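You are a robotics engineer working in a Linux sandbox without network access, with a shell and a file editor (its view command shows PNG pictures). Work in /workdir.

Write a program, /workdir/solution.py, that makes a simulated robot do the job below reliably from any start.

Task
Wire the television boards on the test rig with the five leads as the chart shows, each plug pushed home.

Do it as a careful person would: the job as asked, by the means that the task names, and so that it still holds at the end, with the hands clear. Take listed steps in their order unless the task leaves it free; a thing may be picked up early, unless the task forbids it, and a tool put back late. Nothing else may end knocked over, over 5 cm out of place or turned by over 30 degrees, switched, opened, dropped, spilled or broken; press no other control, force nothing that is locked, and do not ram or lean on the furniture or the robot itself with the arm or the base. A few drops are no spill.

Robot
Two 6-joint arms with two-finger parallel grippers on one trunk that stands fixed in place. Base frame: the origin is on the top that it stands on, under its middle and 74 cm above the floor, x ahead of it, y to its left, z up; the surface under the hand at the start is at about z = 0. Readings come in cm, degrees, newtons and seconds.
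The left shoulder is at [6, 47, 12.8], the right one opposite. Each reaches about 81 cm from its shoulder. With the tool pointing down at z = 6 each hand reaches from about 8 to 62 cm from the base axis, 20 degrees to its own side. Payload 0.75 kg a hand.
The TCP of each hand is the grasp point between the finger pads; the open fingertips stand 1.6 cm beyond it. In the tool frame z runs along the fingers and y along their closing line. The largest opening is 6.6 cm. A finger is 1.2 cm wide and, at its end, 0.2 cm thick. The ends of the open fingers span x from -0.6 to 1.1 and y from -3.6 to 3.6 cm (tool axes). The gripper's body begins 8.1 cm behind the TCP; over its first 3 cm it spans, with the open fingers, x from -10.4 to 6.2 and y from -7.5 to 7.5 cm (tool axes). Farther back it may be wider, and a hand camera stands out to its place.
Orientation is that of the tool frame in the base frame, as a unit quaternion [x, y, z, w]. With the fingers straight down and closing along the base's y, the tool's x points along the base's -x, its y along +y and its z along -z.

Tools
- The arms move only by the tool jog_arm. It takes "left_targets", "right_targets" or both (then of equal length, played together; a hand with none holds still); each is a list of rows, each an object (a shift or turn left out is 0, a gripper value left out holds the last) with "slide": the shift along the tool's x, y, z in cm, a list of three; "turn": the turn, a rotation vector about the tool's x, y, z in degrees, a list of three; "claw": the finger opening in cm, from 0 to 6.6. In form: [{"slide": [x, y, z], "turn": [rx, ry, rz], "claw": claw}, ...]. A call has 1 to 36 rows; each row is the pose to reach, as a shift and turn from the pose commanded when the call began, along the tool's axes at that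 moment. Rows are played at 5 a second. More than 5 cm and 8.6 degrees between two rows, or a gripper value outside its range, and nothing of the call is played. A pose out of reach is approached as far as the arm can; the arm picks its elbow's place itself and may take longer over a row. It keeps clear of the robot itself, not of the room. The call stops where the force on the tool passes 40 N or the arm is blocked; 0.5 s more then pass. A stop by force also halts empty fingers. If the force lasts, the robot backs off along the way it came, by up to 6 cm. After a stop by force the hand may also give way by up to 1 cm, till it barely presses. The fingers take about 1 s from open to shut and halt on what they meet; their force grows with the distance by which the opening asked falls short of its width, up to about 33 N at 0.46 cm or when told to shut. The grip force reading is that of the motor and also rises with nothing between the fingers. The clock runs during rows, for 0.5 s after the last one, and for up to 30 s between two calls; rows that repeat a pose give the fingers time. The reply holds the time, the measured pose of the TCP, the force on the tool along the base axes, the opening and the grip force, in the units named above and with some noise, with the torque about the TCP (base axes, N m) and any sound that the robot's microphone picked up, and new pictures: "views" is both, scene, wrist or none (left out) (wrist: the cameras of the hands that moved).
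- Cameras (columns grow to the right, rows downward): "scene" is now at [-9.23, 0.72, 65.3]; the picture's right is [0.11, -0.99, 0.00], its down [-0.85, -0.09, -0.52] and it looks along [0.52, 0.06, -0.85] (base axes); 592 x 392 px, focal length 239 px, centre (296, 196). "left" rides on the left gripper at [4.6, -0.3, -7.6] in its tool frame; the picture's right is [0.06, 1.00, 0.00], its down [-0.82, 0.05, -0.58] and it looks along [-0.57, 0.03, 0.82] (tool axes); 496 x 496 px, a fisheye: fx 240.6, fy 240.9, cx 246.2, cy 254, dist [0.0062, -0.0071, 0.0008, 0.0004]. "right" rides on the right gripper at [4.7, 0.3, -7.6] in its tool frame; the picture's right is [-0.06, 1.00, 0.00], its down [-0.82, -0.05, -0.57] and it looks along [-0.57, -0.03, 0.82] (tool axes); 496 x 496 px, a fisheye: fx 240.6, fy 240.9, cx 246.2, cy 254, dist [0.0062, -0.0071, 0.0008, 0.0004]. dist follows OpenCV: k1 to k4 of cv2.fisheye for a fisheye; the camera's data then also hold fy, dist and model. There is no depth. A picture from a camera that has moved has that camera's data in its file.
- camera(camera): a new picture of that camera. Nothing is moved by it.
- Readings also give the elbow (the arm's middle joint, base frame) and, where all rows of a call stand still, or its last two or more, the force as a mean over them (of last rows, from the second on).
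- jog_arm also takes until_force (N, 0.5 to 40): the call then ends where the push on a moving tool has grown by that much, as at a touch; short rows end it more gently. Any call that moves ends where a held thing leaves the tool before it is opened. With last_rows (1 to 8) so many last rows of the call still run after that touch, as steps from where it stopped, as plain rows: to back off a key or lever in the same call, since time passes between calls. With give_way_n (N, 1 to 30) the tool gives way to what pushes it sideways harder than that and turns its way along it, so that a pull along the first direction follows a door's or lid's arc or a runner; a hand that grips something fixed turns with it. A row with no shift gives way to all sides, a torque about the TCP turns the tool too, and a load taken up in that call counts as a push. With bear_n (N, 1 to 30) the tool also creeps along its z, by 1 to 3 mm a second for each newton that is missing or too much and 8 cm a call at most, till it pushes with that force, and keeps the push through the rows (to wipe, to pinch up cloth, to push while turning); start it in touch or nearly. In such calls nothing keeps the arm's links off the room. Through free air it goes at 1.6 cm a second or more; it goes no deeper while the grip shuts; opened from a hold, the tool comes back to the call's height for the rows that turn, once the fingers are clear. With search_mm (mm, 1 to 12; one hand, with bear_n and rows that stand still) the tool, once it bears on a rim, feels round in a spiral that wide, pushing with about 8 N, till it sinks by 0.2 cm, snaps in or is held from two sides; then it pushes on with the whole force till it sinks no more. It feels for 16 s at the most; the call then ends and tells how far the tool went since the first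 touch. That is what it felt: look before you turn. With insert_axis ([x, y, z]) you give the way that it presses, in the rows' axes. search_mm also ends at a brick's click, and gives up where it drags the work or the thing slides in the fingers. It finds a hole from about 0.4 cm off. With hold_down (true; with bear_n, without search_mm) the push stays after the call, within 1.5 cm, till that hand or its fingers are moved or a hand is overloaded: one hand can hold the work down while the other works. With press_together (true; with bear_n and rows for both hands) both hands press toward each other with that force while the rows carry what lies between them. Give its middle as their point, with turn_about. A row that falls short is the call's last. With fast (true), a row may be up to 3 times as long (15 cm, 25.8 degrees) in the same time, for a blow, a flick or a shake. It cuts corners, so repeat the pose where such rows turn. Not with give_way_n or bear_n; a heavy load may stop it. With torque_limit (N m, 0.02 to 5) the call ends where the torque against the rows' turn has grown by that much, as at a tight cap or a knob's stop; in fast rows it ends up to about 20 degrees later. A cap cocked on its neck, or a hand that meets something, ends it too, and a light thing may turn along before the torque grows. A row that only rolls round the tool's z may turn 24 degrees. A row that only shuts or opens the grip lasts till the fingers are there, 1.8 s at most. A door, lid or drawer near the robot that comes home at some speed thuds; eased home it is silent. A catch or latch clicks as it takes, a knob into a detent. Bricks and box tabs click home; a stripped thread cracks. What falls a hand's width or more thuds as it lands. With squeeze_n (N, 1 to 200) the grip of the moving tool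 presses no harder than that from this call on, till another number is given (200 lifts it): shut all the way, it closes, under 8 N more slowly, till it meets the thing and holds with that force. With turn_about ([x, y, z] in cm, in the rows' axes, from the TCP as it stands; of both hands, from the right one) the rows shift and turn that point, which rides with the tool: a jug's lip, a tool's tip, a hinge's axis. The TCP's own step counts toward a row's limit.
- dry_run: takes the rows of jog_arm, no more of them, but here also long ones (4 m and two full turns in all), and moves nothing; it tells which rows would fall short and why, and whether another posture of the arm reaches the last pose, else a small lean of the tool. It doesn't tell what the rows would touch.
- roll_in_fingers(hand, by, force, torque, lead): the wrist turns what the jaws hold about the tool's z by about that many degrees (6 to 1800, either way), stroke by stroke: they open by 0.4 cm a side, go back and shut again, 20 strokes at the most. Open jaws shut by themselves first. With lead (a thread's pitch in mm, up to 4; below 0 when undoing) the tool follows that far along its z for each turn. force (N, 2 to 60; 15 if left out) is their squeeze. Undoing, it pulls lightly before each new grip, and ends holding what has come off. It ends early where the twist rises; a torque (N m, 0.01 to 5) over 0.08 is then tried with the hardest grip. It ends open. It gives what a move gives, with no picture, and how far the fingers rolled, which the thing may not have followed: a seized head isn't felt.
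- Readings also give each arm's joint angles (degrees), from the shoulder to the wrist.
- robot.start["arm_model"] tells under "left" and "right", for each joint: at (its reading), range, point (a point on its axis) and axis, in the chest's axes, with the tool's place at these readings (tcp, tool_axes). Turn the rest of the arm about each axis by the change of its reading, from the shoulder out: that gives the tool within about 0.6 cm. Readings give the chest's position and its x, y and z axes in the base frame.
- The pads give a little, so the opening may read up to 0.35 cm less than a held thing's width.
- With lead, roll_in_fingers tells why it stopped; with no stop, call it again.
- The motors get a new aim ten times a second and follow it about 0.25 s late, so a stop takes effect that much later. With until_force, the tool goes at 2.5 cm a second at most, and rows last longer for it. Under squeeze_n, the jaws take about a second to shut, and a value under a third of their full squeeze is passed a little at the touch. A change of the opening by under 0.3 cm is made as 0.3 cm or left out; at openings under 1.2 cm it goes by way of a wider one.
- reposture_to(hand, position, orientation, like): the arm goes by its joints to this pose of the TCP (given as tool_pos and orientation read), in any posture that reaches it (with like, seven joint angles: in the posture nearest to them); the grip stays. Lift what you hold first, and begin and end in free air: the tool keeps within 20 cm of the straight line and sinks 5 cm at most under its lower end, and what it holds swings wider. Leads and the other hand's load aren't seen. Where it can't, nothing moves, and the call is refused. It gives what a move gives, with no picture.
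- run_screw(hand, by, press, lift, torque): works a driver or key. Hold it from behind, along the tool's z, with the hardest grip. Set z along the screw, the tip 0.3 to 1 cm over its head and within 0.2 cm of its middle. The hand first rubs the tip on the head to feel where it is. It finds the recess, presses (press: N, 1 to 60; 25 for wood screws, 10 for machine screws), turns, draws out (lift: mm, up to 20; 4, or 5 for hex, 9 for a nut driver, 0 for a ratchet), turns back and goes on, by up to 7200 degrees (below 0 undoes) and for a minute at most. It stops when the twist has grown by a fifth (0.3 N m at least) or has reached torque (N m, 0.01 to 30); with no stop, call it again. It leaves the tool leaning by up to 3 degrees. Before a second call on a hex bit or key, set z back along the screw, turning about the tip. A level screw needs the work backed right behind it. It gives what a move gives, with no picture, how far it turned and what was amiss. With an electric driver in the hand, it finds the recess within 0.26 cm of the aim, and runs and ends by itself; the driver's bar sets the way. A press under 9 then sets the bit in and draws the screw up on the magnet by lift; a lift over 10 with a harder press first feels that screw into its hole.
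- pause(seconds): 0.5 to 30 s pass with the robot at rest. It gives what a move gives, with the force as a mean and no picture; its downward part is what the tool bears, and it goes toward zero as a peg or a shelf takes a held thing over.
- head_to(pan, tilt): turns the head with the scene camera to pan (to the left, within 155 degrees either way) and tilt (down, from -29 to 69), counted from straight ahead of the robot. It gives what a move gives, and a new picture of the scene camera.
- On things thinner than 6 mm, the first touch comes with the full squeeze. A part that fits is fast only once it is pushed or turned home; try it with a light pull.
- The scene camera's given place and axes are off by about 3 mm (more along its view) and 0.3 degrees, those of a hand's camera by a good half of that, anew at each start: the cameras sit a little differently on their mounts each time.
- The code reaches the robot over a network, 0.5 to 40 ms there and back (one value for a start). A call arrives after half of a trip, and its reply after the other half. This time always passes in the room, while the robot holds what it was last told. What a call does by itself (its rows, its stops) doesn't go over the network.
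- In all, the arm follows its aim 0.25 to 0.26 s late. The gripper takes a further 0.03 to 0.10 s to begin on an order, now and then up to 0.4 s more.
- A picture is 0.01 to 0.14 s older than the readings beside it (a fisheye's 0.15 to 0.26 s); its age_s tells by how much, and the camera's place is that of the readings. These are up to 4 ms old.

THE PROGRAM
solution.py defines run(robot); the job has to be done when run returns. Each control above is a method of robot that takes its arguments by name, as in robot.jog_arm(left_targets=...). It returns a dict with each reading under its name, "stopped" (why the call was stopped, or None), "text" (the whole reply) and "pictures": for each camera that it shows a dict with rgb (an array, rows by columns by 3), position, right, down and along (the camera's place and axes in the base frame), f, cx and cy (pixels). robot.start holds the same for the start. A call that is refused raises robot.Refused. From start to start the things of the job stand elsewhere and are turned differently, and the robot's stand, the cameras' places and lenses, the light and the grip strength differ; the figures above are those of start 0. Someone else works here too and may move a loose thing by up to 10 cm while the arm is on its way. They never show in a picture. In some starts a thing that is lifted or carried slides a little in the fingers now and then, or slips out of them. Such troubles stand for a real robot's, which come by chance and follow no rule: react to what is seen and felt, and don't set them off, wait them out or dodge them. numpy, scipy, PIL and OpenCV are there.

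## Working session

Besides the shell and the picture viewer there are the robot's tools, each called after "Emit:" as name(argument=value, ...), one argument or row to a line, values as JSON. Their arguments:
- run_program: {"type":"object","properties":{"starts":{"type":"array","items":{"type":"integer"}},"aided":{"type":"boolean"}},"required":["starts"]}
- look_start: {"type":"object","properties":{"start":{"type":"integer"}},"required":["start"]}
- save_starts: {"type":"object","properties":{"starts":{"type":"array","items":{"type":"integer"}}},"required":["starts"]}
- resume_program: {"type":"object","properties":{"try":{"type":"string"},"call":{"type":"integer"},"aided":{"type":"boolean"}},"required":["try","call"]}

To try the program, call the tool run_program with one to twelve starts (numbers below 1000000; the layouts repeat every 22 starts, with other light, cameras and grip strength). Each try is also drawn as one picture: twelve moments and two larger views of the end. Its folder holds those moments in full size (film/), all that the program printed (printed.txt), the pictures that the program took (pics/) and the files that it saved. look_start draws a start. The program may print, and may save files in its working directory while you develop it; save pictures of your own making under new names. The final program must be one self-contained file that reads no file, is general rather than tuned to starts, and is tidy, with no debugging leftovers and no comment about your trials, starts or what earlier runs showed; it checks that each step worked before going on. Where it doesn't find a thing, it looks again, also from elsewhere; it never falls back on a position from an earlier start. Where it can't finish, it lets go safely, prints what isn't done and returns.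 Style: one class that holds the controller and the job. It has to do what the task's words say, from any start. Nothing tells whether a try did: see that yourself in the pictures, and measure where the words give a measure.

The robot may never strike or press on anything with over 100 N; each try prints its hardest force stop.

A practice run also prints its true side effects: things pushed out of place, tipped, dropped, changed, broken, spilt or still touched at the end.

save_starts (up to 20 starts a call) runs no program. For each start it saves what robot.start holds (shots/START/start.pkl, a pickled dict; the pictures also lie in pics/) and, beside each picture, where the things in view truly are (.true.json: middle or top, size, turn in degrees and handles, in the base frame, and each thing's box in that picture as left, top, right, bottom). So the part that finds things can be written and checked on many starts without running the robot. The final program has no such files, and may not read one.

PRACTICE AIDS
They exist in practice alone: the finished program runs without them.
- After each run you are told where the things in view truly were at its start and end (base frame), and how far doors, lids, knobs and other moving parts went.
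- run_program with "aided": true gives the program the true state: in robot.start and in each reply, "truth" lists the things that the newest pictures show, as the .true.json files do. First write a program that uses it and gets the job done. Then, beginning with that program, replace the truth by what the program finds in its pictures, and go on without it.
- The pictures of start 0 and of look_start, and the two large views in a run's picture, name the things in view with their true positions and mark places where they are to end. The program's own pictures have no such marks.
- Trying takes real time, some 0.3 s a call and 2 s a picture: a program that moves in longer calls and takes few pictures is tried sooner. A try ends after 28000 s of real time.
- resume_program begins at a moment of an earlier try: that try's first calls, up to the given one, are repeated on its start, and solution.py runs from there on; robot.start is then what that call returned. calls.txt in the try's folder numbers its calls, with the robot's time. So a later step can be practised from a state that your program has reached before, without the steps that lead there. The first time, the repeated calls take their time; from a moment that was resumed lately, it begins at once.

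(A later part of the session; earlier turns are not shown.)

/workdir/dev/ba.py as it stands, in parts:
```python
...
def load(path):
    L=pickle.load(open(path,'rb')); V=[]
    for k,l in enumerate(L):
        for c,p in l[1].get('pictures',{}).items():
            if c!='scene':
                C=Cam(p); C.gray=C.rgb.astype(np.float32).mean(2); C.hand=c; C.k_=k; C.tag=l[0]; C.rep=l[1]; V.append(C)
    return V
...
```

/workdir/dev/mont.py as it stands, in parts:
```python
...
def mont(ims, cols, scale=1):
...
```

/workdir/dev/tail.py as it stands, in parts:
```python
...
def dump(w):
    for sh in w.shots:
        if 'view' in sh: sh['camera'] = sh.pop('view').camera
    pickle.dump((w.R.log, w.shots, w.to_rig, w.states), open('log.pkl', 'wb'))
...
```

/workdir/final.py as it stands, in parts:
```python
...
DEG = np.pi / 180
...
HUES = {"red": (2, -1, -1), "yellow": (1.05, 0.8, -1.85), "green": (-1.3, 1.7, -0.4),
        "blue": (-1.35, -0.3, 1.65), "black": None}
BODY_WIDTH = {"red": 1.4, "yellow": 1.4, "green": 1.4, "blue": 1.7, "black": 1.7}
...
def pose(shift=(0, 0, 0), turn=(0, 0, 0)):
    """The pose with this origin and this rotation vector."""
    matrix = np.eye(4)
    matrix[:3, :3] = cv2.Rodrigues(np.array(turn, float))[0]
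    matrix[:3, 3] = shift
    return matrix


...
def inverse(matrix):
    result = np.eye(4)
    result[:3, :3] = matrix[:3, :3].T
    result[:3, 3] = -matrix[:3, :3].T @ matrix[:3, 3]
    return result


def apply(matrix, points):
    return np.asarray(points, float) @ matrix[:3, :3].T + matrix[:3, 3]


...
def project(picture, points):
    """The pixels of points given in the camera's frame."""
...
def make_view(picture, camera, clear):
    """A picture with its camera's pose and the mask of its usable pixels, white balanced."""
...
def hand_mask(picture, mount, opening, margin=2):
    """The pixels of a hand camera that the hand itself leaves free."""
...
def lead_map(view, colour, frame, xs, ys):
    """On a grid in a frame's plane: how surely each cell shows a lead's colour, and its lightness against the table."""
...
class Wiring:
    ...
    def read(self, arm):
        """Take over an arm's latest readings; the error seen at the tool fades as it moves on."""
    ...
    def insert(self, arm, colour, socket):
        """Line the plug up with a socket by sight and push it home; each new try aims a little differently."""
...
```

View /workdir/dev/v/a.png

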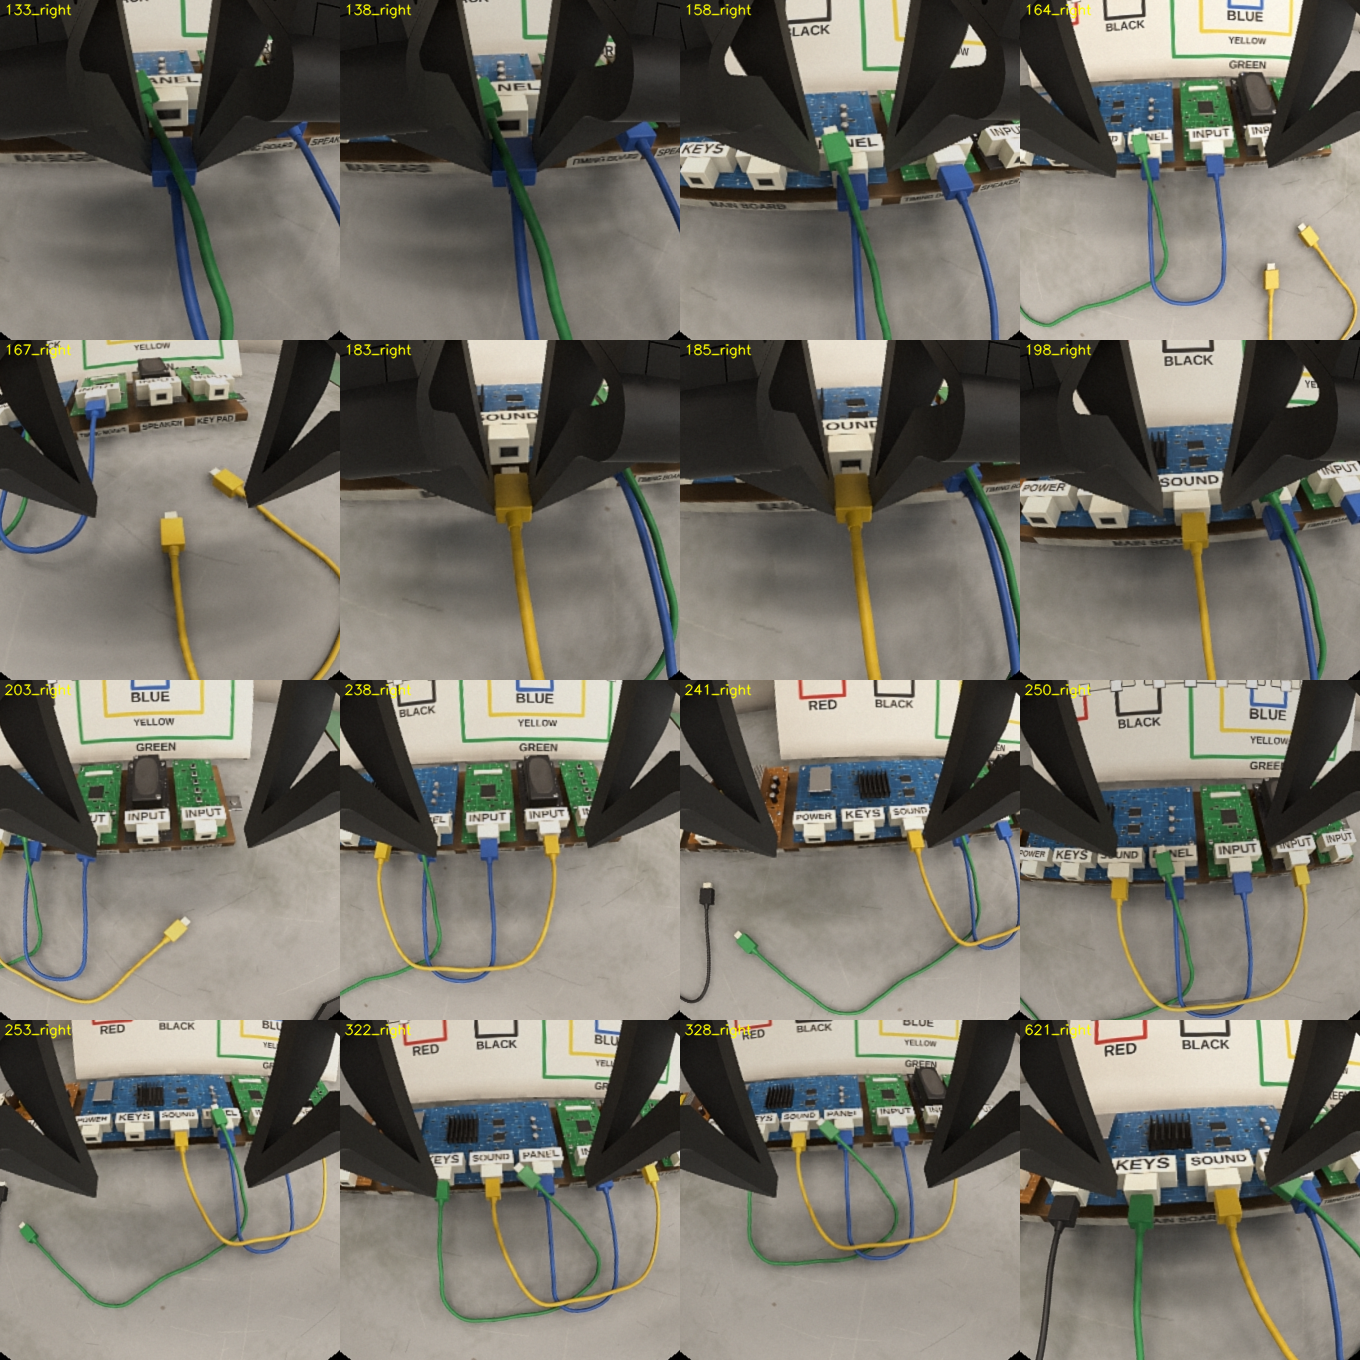

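```bash
cd /workdir && ls dev; cat dev/dbg.py; cat dev/rec.py; cat dev/tail.py; cat dev/resume.py; cat dev/x7.py; cat dev/x5.py; cat dev/lg.sh; cat dev/odd.sh
```

```text
ba.py
ba2.py
ba3.py
base_explore.py
bl.py
cam.py
dbg.py
edge.py
ends.py
final_015.py
final_019.py
final_020.py
final_029.py
fing.py
fr.py
held.pkl
high.pkl
ins.py
kin.py
lab.py
lay.py
lg.sh
mk.sh
mont.py
odd.sh
pics.py
pl0.py
play.pkl
play.py
play1.py
play2.py
play3.py
play4.py
poses0.pkl
poses1.pkl
poses2.pkl
probe_near.py
rec.py
resume.py
seq.py
show.py
snap.py
src_013
st.py
sum.sh
t_block.py
t_chart.py
t_chart0.py
t_chart1.py
t_col.py
t_cross.py
t_down.py
t_held.py
t_held2.py
t_held3.py
t_held4.py
t_high.py
t_mem.py
t_miss.py
t_scene.py
t_seat.py
t_wrist.py
tail.py
top.py
truth.py
v
v1
va.py
vb.py
x1.py
x2.py
x3.py
x4.py
x5.py
x6.py
x7.py
x8.py
def overlay(view, items, scale=2, crop=None):
    im=np.clip(view.rgb*1.15,0,255).astype(np.uint8)[...,::-1].copy()
    x0,y0,x1,y1=crop or (0,0,im.shape[1],im.shape[0])
    im=cv2.resize(im[y0:y1,x0:x1],None,fx=scale,fy=scale,interpolation=cv2.INTER_CUBIC)
    for model,to_cam,col,clear in items:
        idx,px,nr,sg=visible_edges(view,model,to_cam,view.clear if clear is None else clear)
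        for p in px:
            q=((p-(x0,y0)+0.5)*scale-0.5)*16
            cv2.circle(im,(int(q[0]),int(q[1])),14,col,-1,cv2.LINE_AA,4)
    return im[::-1,::-1] if view.picture.get('model')=='fisheye' else im


import pickle, copy, time
np.set_printoptions(linewidth=220, suppress=True, precision=2)
class Rec:
    def __init__(s, robot):
        s.r = robot; s.start = robot.start; s.log = [('start', {}, robot.start)]; s.Refused = robot.Refused
    def __getattr__(s, n):
        f = getattr(s.r, n)
        def g(**kw):
            rep = f(**kw); s.log.append((n, kw, rep)); return rep
        return g
def fmt(T):
    z = T[:3, 2]
    return f"{T[:3,3]} yaw {heading(T)/DEG:.1f} roll {np.arcsin(T[2,1])/DEG:.1f} pitch {np.arcsin(T[2,0])/DEG:.1f}"


class Dbg(Wiring):
    def __init__(s, robot):
        s.R = Rec(robot); s.n = 0; s.shots = []; s.depth = 0
        super().__init__(s.R)
    def p(s, *a): print(f'[{len(s.R.log)-1:3d}]' + ' ' * s.depth, *a)
    def mark(s, v, pose_, colour, col=(255, 0, 255)):
        v.items.append((plug_model(colour), pose_, col)); s.shot(v)
    def shot(s, v):
        items = [(rig_model(s.plugged), inverse(v.camera), (0, 255, 0), None)] + [(m, inverse(v.camera) @ p, c, None) for m, p, c in v.items]
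        cv2.imwrite(f'd{v.call:03d}_{v.tag}.jpg', overlay(v, items, 2))
    def look(s, arm):
        v = super().look(arm); v.call = len(s.R.log) - 1; v.items = []; v.tag = s.stack[-1]; v.hand = arm.hand
        for old in s.shots[-2:]:
            if 'view' in old: old['camera'] = old.pop('view').camera
        s.shots.append(dict(call=v.call, hand=arm.hand, view=v, mount=arm.mount, opening=arm.opening, held=arm.held, plugged=dict(s.plugged), camera0=v.camera, doubt=arm.doubt, tag=v.tag))
        return v
    def sight_rig(s, arm, v):
        t0 = s.tool(arm); f = super().sight_rig(arm, v); d = twist(s.tool(arm) @ inverse(t0))
        s.p('rig', arm.hand, 'ok' if f.good else 'BAD', f.count, round(f.share, 2), s.tool(arm)[:3, 3] - t0[:3, 3], d[3:] / DEG, 'at', s.tool(arm)[:3, 3]); s.shot(v)
        return f
    def sight_plug(s, arm, v, colour, *a, **k):
        h0 = arm.held; f = super().sight_plug(arm, v, colour, *a, **k); d = twist(inverse(h0) @ arm.held)
        s.p('held', 'BAD' if not f.good else 'SLID' if np.abs(d[:3]).max() > 0.3 or np.abs(d[3:]).max() > 6 * DEG else 'ok', f.count, round(f.share, 2), 'd', d[:3], d[3:] / DEG, 'toe', apply(inverse(arm.held), FINGER_TOE), 'tilt', round(np.arcsin(arm.held[2, 0]) / DEG), 'w', arm.opening); s.mark(v, f.pose, colour)
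        return f
    def sight_seated(s, v, socket):
        f = super().sight_seated(v, socket)
        s.p('seated', socket, 'home' if f.home else 'NOT HOME', f.count, round(f.share, 2), fmt(inverse(home_pose(socket)) @ f.pose)); s.mark(v, f.pose, s.plugged[socket])
        return f
    def find_again(s, arm, colour, plug, within):
        r, v = super().find_again(arm, colour, plug, within)
        if r is None: s.p('again NOTHING')
        else: s.p('again', 'ok' if r[2, 2] > np.cos(7 * DEG) else 'TILTED', fmt(r)); s.mark(v, r, colour, (0, 255, 255))
        return r, v
    def move(s, arm, *g, **k):
        r = super().move(arm, *g, **k); F = s.readings.get(arm.hand + '_mean force', s.readings[arm.hand + '_force']); ins = s.socket is not None and arm.held is not None
        if 'push' in k or not r or np.linalg.norm(F) > 12 or s.readings.get('heard') or ins:
            s.p('move', np.array(k['push']) if 'push' in k else '', 'F', F, 'tip' if ins else 'miss', s.tip(arm, s.socket) if ins else s.tool(arm)[:3, 3] - g[-1][:3, 3], s.readings['stopped'] or '', s.readings.get('heard') or '')
        return r
    def go(s, arm, *g, **k):
        r = super().go(arm, *g, **k)
        if not r: s.p('GO FAILED', s.tool(arm)[:3, 3] - g[-1][:3, 3], s.readings['stopped'])
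        return r
    def grip(s, arm, o):
        r = super().grip(arm, o); s.p('grip' if o else 'shut', round(o, 1), arm.opening, s.readings[arm.hand + '_grasp_force'], 'F', s.readings[arm.hand + '_force'], s.readings['stopped'] or '', s.readings.get('heard') or '', 'at', s.tool(arm)[:3, 3]); return r
    def can_reach(s, arm, *t):
        r = super().can_reach(arm, *t)
        if not r: s.p('UNREACHABLE', arm.hand, t[-1][:3, 3], s.R.log[-1][2]['text'][:300] if s.R.log[-1][0] == 'dry_run' else '')
        return r
    def plan_grip(s, colour, plug, goal, *a):
        r = super().plan_grip(colour, plug, goal, *a)
        if r[0]: g = r[1].tool; s.p('plan', r[0].hand, 'tilt', round(np.arcsin(g[0, 2]) / DEG), 'slack', round(s.slack(r[0], plug @ g), 1), round(s.slack(r[0], goal @ g), 1), 'crowd', round(s.crowding(plug @ g, r[1].width + 1.1), 2))
        else: s.p('NO PLAN')
        return r
    socket = None
    stack = ['top']
def _trace(name):
    f = getattr(Wiring, name)
    def g(s, *a, **k):
        def sh(x): return x.hand if hasattr(x, 'hand') else fmt(x) if getattr(x, 'shape', 0) == (4, 4) else [sh(y) for y in x] if isinstance(x, (list, tuple)) else round(float(x), 1) if isinstance(x, float) else x
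        s.p('>', name, *[sh(x) for x in (a[:3] if name == 'pick' else a)]); s.depth += 1; s.stack.append(name)
        if name in ('advance', 'pick', 'carry'): s.states[len(s.R.log) - 1] = (name, copy.deepcopy({k: v for k, v in s.__dict__.items() if k not in ('R', 'robot', 'shots', 'states', 'readings', 'loose')}))
        if name == 'insert': s.socket = a[2]
        r = f(s, *a, **k); s.depth -= 1; s.stack.pop()
        if name == 'insert': s.socket = None
        if r is not None: s.p('<', name, 'FAILED' if r is False else sh(r))
        return r
    setattr(Dbg, name, g)
Dbg.states = {}
for _n in ('prepare', 'advance', 'survey', 'pick', 'carry', 'insert', 'lay_down', 'press', 'inspect', 'lay_aside', 'plug_in', 'set_down', 'shift', 'free_up'):
    if hasattr(Wiring, _n): _trace(_n)
_spot = spot_plugs
def spot_plugs(view, colour, centre, radius):
    r = _spot(view, colour, centre, radius)
    for f in r: W.p('spot', colour, round(f.score, 2), f.count, round(f.share, 2), fmt(f.pose)); W.mark(view, f.pose, colour)
    W.shots[-1].update(colour=colour, centre=centre, radius=radius)
    return r
_over = lies_over
def lies_over(view, colour, plug, other, *a):
    r = _over(view, colour, plug, other, *a); W.p('OVER' if r else 'NOT OVER', colour, other, *a); return r
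_way = way_past_cords
def way_past_cords(*a):
    r = _way(*a)
    if abs(r) > 0.01: W.p('SIDESTEP', round(r, 1))
    return r
def dump(w):
    for sh in w.shots:
        if 'view' in sh: sh['camera'] = sh.pop('view').camera
    pickle.dump((w.R.log, w.shots, w.to_rig, w.states), open('log.pkl', 'wb'))
def run(robot):
    global W
    W = w = Dbg(robot)
    try: w.run()
    finally:
        dump(w); print('\n' * 2000)

def resumed(robot, run, call):
    global W
    L, shots, to_rig, states = pickle.load(open(f'/workdir/runs/{run}/log.pkl', 'rb'))
    w = W = Dbg.__new__(Dbg); w.__dict__.update(states[call][1]); w.R = w.robot = Rec(robot); w.shots = []; w.depth = 0
    w.readings = robot.start if 'left_tool_pos' in robot.start else [r for n, k, r in L[:call + 1] if 'left_tool_pos' in r or 'right_tool_pos' in r][-1]
    w.R.log = [('start', {}, L[0][2])] + [('old', {}, {})] * call
    return w
def run(robot):
    w = resumed(robot, RUN, CALL); w.tries = Counter(); w.loose = {}
    for a in w.arms.values(): a.held_width = 0
    try:
        for colour in ('blue', 'yellow'):
            while w.free_sockets(colour) and w.tries[colour] < 7:
                w.advance(colour)
        w.inspect(sorted(w.plugged)); w.p('PLUGGED', w.plugged)
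    finally: print('\n' * 2000)
# harness: stop after yellow
_run = run
def _wire(s, most):
    for colour in ('blue', 'yellow'):
        while s.free_sockets(colour) and s.tries[colour] < 7:
            s.advance(colour)
    s.inspect(sorted(s.plugged)); s.p('PLUGGED', s.plugged); raise SystemError
Dbg.wire = _wire
def run(robot):
    try: _run(robot)
    except SystemError: pass
# compact log: dev/lg.sh DIR [from] [to]
grep -v '^$' runs/$1/printed.txt | awk -v a=${2:-0} -v b=${3:-99999} '{n=substr($0,2,4)+0; if(n>=a&&n<=b)print}' | grep -v '> set_down\|< set_down True\|rig .* ok\|< pick True\|< carry True\|< press True\|< insert True\|> survey\|> press\|held ok\|again ok\|\] *spot \|> carry\|> pick\|> insert\|> inspect\|\] *grip .*\]  *at' | grep -v 'move .*tip \[[^]]*\] *$' | sed 's/ roll -\?0.0 pitch -\?0.0//g; s/  */ /g' | cut -c1-190
# only the unusual plug_in lines
sh dev/sum.sh "$@" | grep -v '^\[ *[0-9]*\] > plug_in [a-z]* \[[^]]*\] [-0-9.]* [0-9]  ;\[ *[0-9]*\] < plug_in True$' | sed 's/;\[ *[0-9]*\] < shift True//g; s/;\[ *[0-9]*\] rig [a-z]* BAD[^;]*//g; s/;\[ *[0-9]*\] > lay_down/; lay_down/g' | cut -c1-${W:-700}
```

```bash
cd /workdir && ls runs | tr '\n' ' '; echo; du -sh runs; ls runs/028_start133 | head -20; sed -n 330,376p src/10_head.py
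```

```text
002_start1 003_start0 004_start0 005_start0 006_start0 007_start0 008_start0 009_start1 010_start0 010_start10 010_start3 010_start5 011_start1 012_start0 012_start11 013_start0 013_start14 013_start3 014_start3 015_start1 015_start10 015_start12 015_start2 015_start3 015_start4 015_start5 015_start6 016_start13 016_start15 016_start16 016_start17 016_start18 016_start19 016_start7 016_start8 016_start9 017_start10 017_start16 017_start19 017_start3 018_start110 018_start111 018_start114 018_start121 018_start124 018_start128 019_start1002 019_start20 019_start2005 019_start21 019_start3008 019_start4011 020_start12630 020_start15646 020_start18661 020_start21676 020_start24692 020_start27707 020_start6600 020_start9615 021_start132 021_start139 021_start141 021_start142 021_start154 021_start176 022_start198 022_start220 022_start242 022_start264 022_start286 022_start6600 023_start198 023_start220 023_start242 023_start264 024_start139 024_start220 025_start139 025_start220 026_start198 026_start220 026_start242 026_start264 026_start286 027_start220 028_start133 028_start135 028_start137 028_start140 028_start143 028_start145 029_start30722 029_start33737 029_start36753 029_start39768 029_start55000 029_start55009 030_start42783 030_start45799 030_start48814 030_start51829 030_start58109 030_start61216 
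8.0G	runs
calls.txt
d010_survey.jpg
d014_survey.jpg
d017_pick.jpg
d021_pick.jpg
d039_survey.jpg
d043_survey.jpg
d046_pick.jpg
d050_pick.jpg
d064_survey.jpg
d068_pick.jpg
d073_pick.jpg
d088_survey.jpg
d091_pick.jpg
d094_pick.jpg
d104_insert.jpg
d108_insert.jpg
d119_plug_in.jpg
d124_survey.jpg
d127_pick.jpg
    for side in (-1, 1):
        corners = finger_points(FINGER_OUTLINE, opening, side)
        outline = np.linspace(corners, np.roll(corners, -1, 0), 12, axis=1).reshape(-1, 3)
        cv2.fillPoly(covered, [project(picture, apply(inverse(mount), outline)).round().astype(np.int32)], 1)
    around = np.linspace(-9, 9, 25)[:, None] * (0, 1, 0) + (-2.3, 0, -6.3)
    rim = project(picture, apply(inverse(mount), around)).round().astype(np.int32)
    cv2.fillPoly(covered, [np.r_[rim, rim[::-1] + (0, 400)].astype(np.int32)], 1)
    covered = cv2.dilate(covered, cv2.getStructuringElement(cv2.MORPH_ELLIPSE, (2 * margin + 1,) * 2))
    return lens_mask(picture) & (covered == 0)


def plug_mask(picture, to_camera):
    """The pixels that a plug and the first piece of its cord may cover."""
    corners = [(x, y, z) for x in (-3, 1.1) for y in (-0.95, 0.95) for z in (-0.6, 0.6)]
    corners += [(TIP_END + 0.15, y, 0.35) for y in (-0.7, 0.7)]
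    covered = np.zeros(picture["rgb"].shape[:2], np.uint8)
    cv2.fillConvexPoly(covered, cv2.convexHull(project(picture, apply(to_camera, corners)).round().astype(np.int32)), 1)
    return covered > 0


# ---------------------------------------------------------------- fitting a model to a picture

def behind_boxes(points, eye, boxes):
    """Which points some box hides from the eye."""
    if not len(boxes):
        return np.zeros(len(points), bool)
    toward = eye - points
    toward = np.where(np.abs(toward) < 1e-9, 1e-9, toward)[:, None]
    low, high = (boxes[:, 0] + 0.02 - points[:, None]) / toward, (boxes[:, 1] - 0.02 - points[:, None]) / toward
    enter, leave = np.minimum(low, high).max(2), np.maximum(low, high).min(2)
    return ((leave > enter) & (leave > 0) & (enter < 1)).any(1)


def visible_edges(view, model, to_camera, clear):
    """The model's edge points in sight: index, pixel, normal toward the brighter side, and whether that side is known."""
    eye = inverse(to_camera)[:3, 3]
    facing = np.einsum("nij,nj->ni", model.faces, unit(eye - model.points))
    pixels = project(view.picture, apply(to_camera, model.points))
    cell = pixels.round().astype(int)
    inside = ((cell >= 4) & (cell < np.array(clear.shape[::-1]) - 4)).all(1)
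    index = np.flatnonzero(inside & (facing.max(1) > 0.08))
    index = index[clear[cell[index, 1], cell[index, 0]]]
    index = index[~behind_boxes(model.points[index], eye, model.boxes)]
    points, pixels = model.points[index], pixels[index]
    along = project(view.picture, apply(to_camera, points + 0.01 * model.along[index])) - pixels
    inward = project(view.picture, apply(to_camera, points + 0.01 * model.inward[index])) - pixels
    normals = unit(along[:, ::-1] * (1, -1))
```

```bash
cd /workdir && cat dev/t_down.py; cat dev/t_high.py; cat dev/t_cross.py; cat dev/mont.py; cat dev/lay.py; cat dev/sum.sh; nproc; free -g
```

```text
import sys,glob,pickle,re,numpy as np
sys.path.insert(0,'/workdir')
import solution
for d in sorted(glob.glob('runs/017_*')):
    try: log=pickle.load(open(d+'/log.pkl','rb'))[0]
    except Exception as e: print(d,e); continue
    out=[]
    for l in open(d+'/printed.txt'):
        if '> set_down' in l: a=int(l[1:l.index(']')]); hand=l.split()[l.split().index('set_down')+1]
        if '< set_down' in l:
            b=int(l[1:l.index(']')])
            fs=[]
            for k in range(a,b+1):
                r=log[k][2]
                if log[k][0]=='jog_arm': fs.append(r.get(hand+'_mean force',r[hand+'_force'])[2])
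            out.append(hand[0]+':'+'/'.join(f'{f:.0f}' for f in fs))
    print(d[5:],' '.join(out))
    del log
import sys,pickle,json,time; sys.path.insert(0,'dev')
exec(open('final.py').read()); exec(open('dev/dbg.py').read()); exec(open('dev/rec.py').read())
tot=Counter()
for s,h,v,TR in pickle.load(open('dev/high.pkl','rb')):
    found={}; t0=time.time()
    for c in HUES:
        tr=TR[c]
        fits=spot_plugs(v,c,v.camera[:2,3]+(1.5,0),19); found[c]=fits
        for p in tr:
            px=project(v.picture,apply(inverse(v.camera),[p+d for d in((2,0,0),(-2,0,0),(0,1,0),(0,-1,0))])).round().astype(int)
            vis=(px>=0).all() and (px<496).all() and v.clear[px[:,1],px[:,0]].all() and np.abs(p[:2]-v.camera[:2,3]-(1.5,0)).max()<17
            hit=[f for f in fits if np.hypot(*(f.pose[:2,3]-p[:2]))<1.5]
            if vis: tot['vis']+=1; tot['hit']+=bool(hit)
            if vis and not hit: print(s,h,'MISS',c,p,'rel',p-v.camera[:3,3],[(round(sc,2),round(fit_loose_plug(v,c,q).share,2)) for sc,q in find_plugs(v,c,np.arange(p[0]-4,p[0]+4,.13),np.arange(p[1]-4,p[1]+4,.13))])
            if hit and hit[0].pose[2,2]<np.cos(7*DEG): tot['tilted']+=1
            if hit and abs(heading(hit[0].pose))>1: print(s,h,'YAW',c,fmt(hit[0].pose),hit[0].score,hit[0].share)
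        for f in fits:
            if all(np.hypot(*(f.pose[:2,3]-p[:2]))>1.5 for p in tr): tot['false']+=1; print(s,h,'FALSE',c,fmt(f.pose),f.score,f.share)
    for c in HUES:
        for o in HUES:
            for f in found[o]:
                if o!=c and in_loop(f.pose[:3,3],[g.pose for g in found[c][:2]]): print(s,h,o,'in loop of',c,'under' if lies_under(v,o,f.pose,c) else 'over')
    tot['t']+=time.time()-t0
print(tot)
import sys,pickle,glob,re; sys.path.insert(0,'.'); sys.path.insert(0,'dev')
import importlib.util,types
exec(open('final.py').read())
import os
os.system('cat final.py dev/dbg.py dev/rec.py dev/tail.py > /tmp/solution.py'); sys.path.insert(0,'/tmp'); import solution
from mont import mont
np.set_printoptions(precision=1,suppress=True,linewidth=200)
ORDER=['blue','yellow','green','black','red']
def over2(view, colour, plug, other, L):
    xs, ys, maps, runs = np.arange(-L, -1.2, 0.06), np.arange(-5, 5, 0.06), [], []
    for cord in (colour, other):
        match = cv2.GaussianBlur(lead_map(view, cord, squared(plug) @ pose((0, 0, -0.1)), xs, ys)[0], (0, 0), 1)
        around = np.zeros_like(match)
        for angle in np.arange(0, 180, 10) * DEG:
            shifts = np.outer((-22, -12, 12, 22), (np.cos(angle), np.sin(angle))).round().astype(int)
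            around = np.maximum(around, np.min([np.roll(match, shift, (0, 1)) for shift in shifts], axis=0))
        maps.append(match); runs.append(cv2.GaussianBlur(around, (0, 0), 1.5))
    crossing = runs[0] * runs[1]
    weight = np.maximum(crossing - 0.7 * crossing.max(), 0)
    i,j=np.unravel_index(crossing.argmax(),crossing.shape)
    return crossing.max(), (weight * (maps[0] - maps[1])).sum()/max(weight.sum(),1e-6), xs[i], ys[j]
ims=[]
for d in sorted(glob.glob('runs/01[3-8]_*')):
    if d.endswith('013_start3'): continue
    try: log,shots,_,_=pickle.load(open(d+'/log.pkl','rb'))
    except Exception: continue
    lines=[l for l in open(d+'/printed.txt') if l.strip()]
    adv=None; seen=set()
    for l in lines:
        if '> advance' in l: adv=l.split()[-1]
        m=re.match(r'\[ *(\d+)\] +spot (\w+) \S+ \d+ \S+ \[([^]]*)\] yaw (\S+)',l)
        if m: seen.add((int(m[1]),adv,m[2],tuple(map(float,m[3].split())),float(m[4])))
    for c in sorted({s[0] for s in seen}):
        sh=[s for s in shots if s['call']==c][0]
        if sh['tag']!='survey': continue
        here=[s for s in seen if s[0]==c]; adv=here[0][1]
        ours=[pose((*s[3][:2],0.5),(0,0,s[4]*DEG)) for s in here if s[2]==adv and s[3][2]<2.5]
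        v=None
        for s in here:
            if ORDER.index(s[2])<=ORDER.index(adv) or not ours: continue
            p=pose((*s[3][:2],0.5),(0,0,s[4]*DEG)); dist=min(apart(p,o) for o in ours)
            if dist>10: continue
            P=log[c][2]['pictures'][sh['hand']]
            v=v or make_view(P,sh['camera'],hand_mask(P,sh['mount'],sh['opening']))
            r=over2(v,s[2],p,adv,10)
            if r[0]>0.1 or dist<4: print(d[5:],c,adv,s[2],'dist',round(dist,1),p[:2,3],'loop',in_loop(p[:3,3],ours),'cross',np.array(r).round(2).tolist())
    del log
import cv2, numpy as np, sys
def mont(ims, cols, scale=1):
    h=max(i.shape[0] for i in ims); w=max(i.shape[1] for i in ims)
    rows=(len(ims)+cols-1)//cols
    M=np.zeros((rows*h,cols*w,3),np.uint8)
    for k,i in enumerate(ims):
        M[(k//cols)*h:(k//cols)*h+i.shape[0],(k%cols)*w:(k%cols)*w+i.shape[1]]=i
    if scale!=1: M=cv2.resize(M,None,fx=scale,fy=scale,interpolation=cv2.INTER_CUBIC)
    return M
import sys,pickle,json,time; sys.path.insert(0,'dev')
exec(open('src/10_head.py').read())
from mont import mont
W={'red':(0,1),'black':(2,3),'green':(4,9),'yellow':(5,8),'blue':(6,7)}
ims=[]
for s in range(20):
    S=pickle.load(open(f'shots/{s}/start.pkl','rb')); P=S['pictures']['scene']
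    v=make_view(P,camera_pose(P),lens_mask(P)); rig=find_rig(v); v.camera=inverse(rig)@v.camera
    T=json.load(open(f'shots/{s}/pics/000_scene.true.json'))['things']; out=''
    for c in W:
        tr=sorted([t for t in T if t['name']==c+' plug'],key=lambda t:-t['centre'][1])
        for t,k in zip(tr,W[c]):
            p=apply(inverse(rig),t['centre']); out+=f"{p[0]:4.0f}{p[1]-SOCKET_Y[k]:4.0f}{(t['yaw']+270)%360-180:4.0f},"
        out+=' |'
    print(f'{s:2d} {rig[0,3]:3.0f}{rig[1,3]:4.0f} |',out)
    rgb,_=plane_view(v,pose((0,0,.5)),np.arange(6,-30,-0.2),np.arange(50,-46,-0.2)); ims.append(np.clip(rgb*1.1,0,255).astype(np.uint8)[...,::-1])
cv2.imwrite('dev/v/a.png',mont(ims,3))
# only what is out of the ordinary: dev/sum.sh DIR...
for d in "$@"; do echo "== $d"; sh dev/lg.sh $d | grep -v 'seated . home\|\] shut\|> advance\|snap$\|< survey\|prepare\|plan [a-z]* tilt 15 .*crowd 0.0$' | sed "s/ yaw / /g; s/ 0.5 \]/]/" | awk '{printf "%s%s", (/> plug_in|> lay_aside|> free_up/ ? "\n" : "  ;"), $0} END {print ""}' | cut -c1-900; done
2
               total        used        free      shared  buff/cache   available
Mem:               3           0           3           0           0           3
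Swap:              0           0           0
```

```bash
cd /workdir && cat > dev/t_ride.py <<'EOF'
import sys,pickle,glob,re,os; sys.path.insert(0,'.'); sys.path.insert(0,'dev')
exec(open('final.py').read())
os.system('cat final.py dev/dbg.py dev/rec.py dev/tail.py > /tmp/solution.py'); sys.path.insert(0,'/tmp'); import solution
out=[]
for d in sorted(glob.glob('runs/01[5-8]_*')+glob.glob('runs/02[1-8]_*')):
    if not os.path.exists(d+'/log.pkl'): continue
    try: log,shots,_,_=pickle.load(open(d+'/log.pkl','rb'))
    except Exception as e: print(d,e); continue
    col=None; first=False
    for l in open(d+'/printed.txt'):
        m=re.match(r'\[ *(\d+)\] +> pick \w+ (\w+)',l)
        if m: col=m[2]; first=True
        m=re.match(r'\[ *(\d+)\] +again \w+ \[([^]]*)\] yaw (\S+) roll (\S+) pitch (\S+)',l)
        if m and first:
            first=False
            c=int(m[1]); sh=[s for s in shots if s['call']==c]
            if not sh: continue
            sh=sh[0]; P=log[c][2]['pictures'][sh['hand']]
            p=pose(tuple(map(float,m[2].split())),(0,0,float(m[3])*DEG))@pose(turn=(float(m[4])*DEG,-float(m[5])*DEG,0))
            out.append(dict(run=d[5:],call=c,colour=col,plug=p,P=P,camera=sh['camera'],mount=sh['mount'],opening=sh['opening'],plugged=sh['plugged']))
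    del log
print(len(out)); pickle.dump(out,open('dev/picks.pkl','wb'))
EOF
time python dev/t_ride.py; ls -la dev/picks.pkl
```

```text
639
-rw-r--r-- 1 agent agent 472204204 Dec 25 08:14 dev/picks.pkl
real	0m12.932s
user	0m6.389s
sys	0m3.299s
```

```bash
cd /workdir && cat > dev/t_ride2.py <<'EOF'
import sys,pickle,glob,re,os; sys.path.insert(0,'dev')
exec(open('final.py').read())
from mont import mont
res=[]
for s in pickle.load(open('dev/picks.pkl','rb')):
    P=s['P']; v=make_view(P,s['camera'],hand_mask(P,s['mount'],s['opening']))
    xs,ys=np.arange(-4,4,0.1),np.arange(-4,4,0.1)
    best=(0,None)
    for o in HUES:
        if o==s['colour']: continue
        m=lead_map(v,o,s['plug']@pose((0,0,0.7)),xs,ys)[0]
        m=m[np.abs(xs+0.2)<1.2][:,np.abs(ys)<BODY_WIDTH[s['colour']]/2+0.1]
        r=(m>0.9).mean()
        if r>best[0]: best=(r,o)
    c=project(P,apply(inverse(s['camera']),s['plug'][:3,3])).round().astype(int)
    im=np.pad(P['rgb'],((200,200),(200,200),(0,0)))[c[1]+200-110:c[1]+200+70,c[0]+200-80:c[0]+200+80][::-1,::-1,::-1].copy()
    cv2.putText(im,f"{s['run']} {s['call']}",(2,12),0,0.4,(0,255,255),1,cv2.LINE_AA)
    cv2.putText(im,f"{s['colour']} {best[1]} {best[0]:.2f}",(2,26),0,0.4,(0,255,255),1,cv2.LINE_AA)
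    res.append((best[0],im))
res.sort(key=lambda r:-r[0])
print([round(r[0],2) for r in res[:80]])
cv2.imwrite('dev/v/a.png',mont([r[1] for r in res[:48]],8))
EOF
time python dev/t_ride2.py
```

```text
[np.float64(0.09), np.float64(0.08), np.float64(0.05), np.float64(0.04), np.float64(0.03), np.float64(0.03), np.float64(0.03), np.float64(0.03), np.float64(0.03), np.float64(0.03), np.float64(0.03), np.float64(0.03), np.float64(0.03), np.float64(0.02), np.float64(0.02), np.float64(0.02), np.float64(0.02), np.float64(0.02), np.float64(0.02), np.float64(0.02), np.float64(0.02), np.float64(0.02), np.float64(0.02), np.float64(0.02), np.float64(0.02), np.float64(0.02), np.float64(0.02), np.float64(0.02), np.float64(0.02), np.float64(0.02), np.float64(0.02), np.float64(0.01), np.float64(0.01), np.float64(0.01), np.float64(0.01), np.float64(0.01), np.float64(0.01), np.float64(0.01), np.float64(0.01), np.float64(0.01), np.float64(0.01), np.float64(0.01), np.float64(0.01), np.float64(0.01), np.float64(0.01), np.float64(0.01), np.float64(0.01), np.float64(0.01), np.float64(0.01), np.float64(0.01), np.float64(0.01), np.float64(0.01), np.float64(0.01), np.float64(0.01), np.float64(0.01), np.float64(0.01), np.float64(0.01), np.float64(0.01), np.float64(0.01), np.float64(0.01), np.float64(0.01), np.float64(0.01), np.float64(0.01), np.float64(0.01), np.float64(0.01), np.float64(0.01), np.float64(0.01), np.float64(0.01), np.float64(0.01), np.float64(0.01), np.float64(0.01), np.float64(0.01), np.float64(0.01), np.float64(0.01), np.float64(0.01), np.float64(0.01), np.float64(0.01), np.float64(0.01), np.float64(0.01), np.float64(0.01)]
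real	0m28.172s
user	0m26.434s
sys	0m1.439s
```

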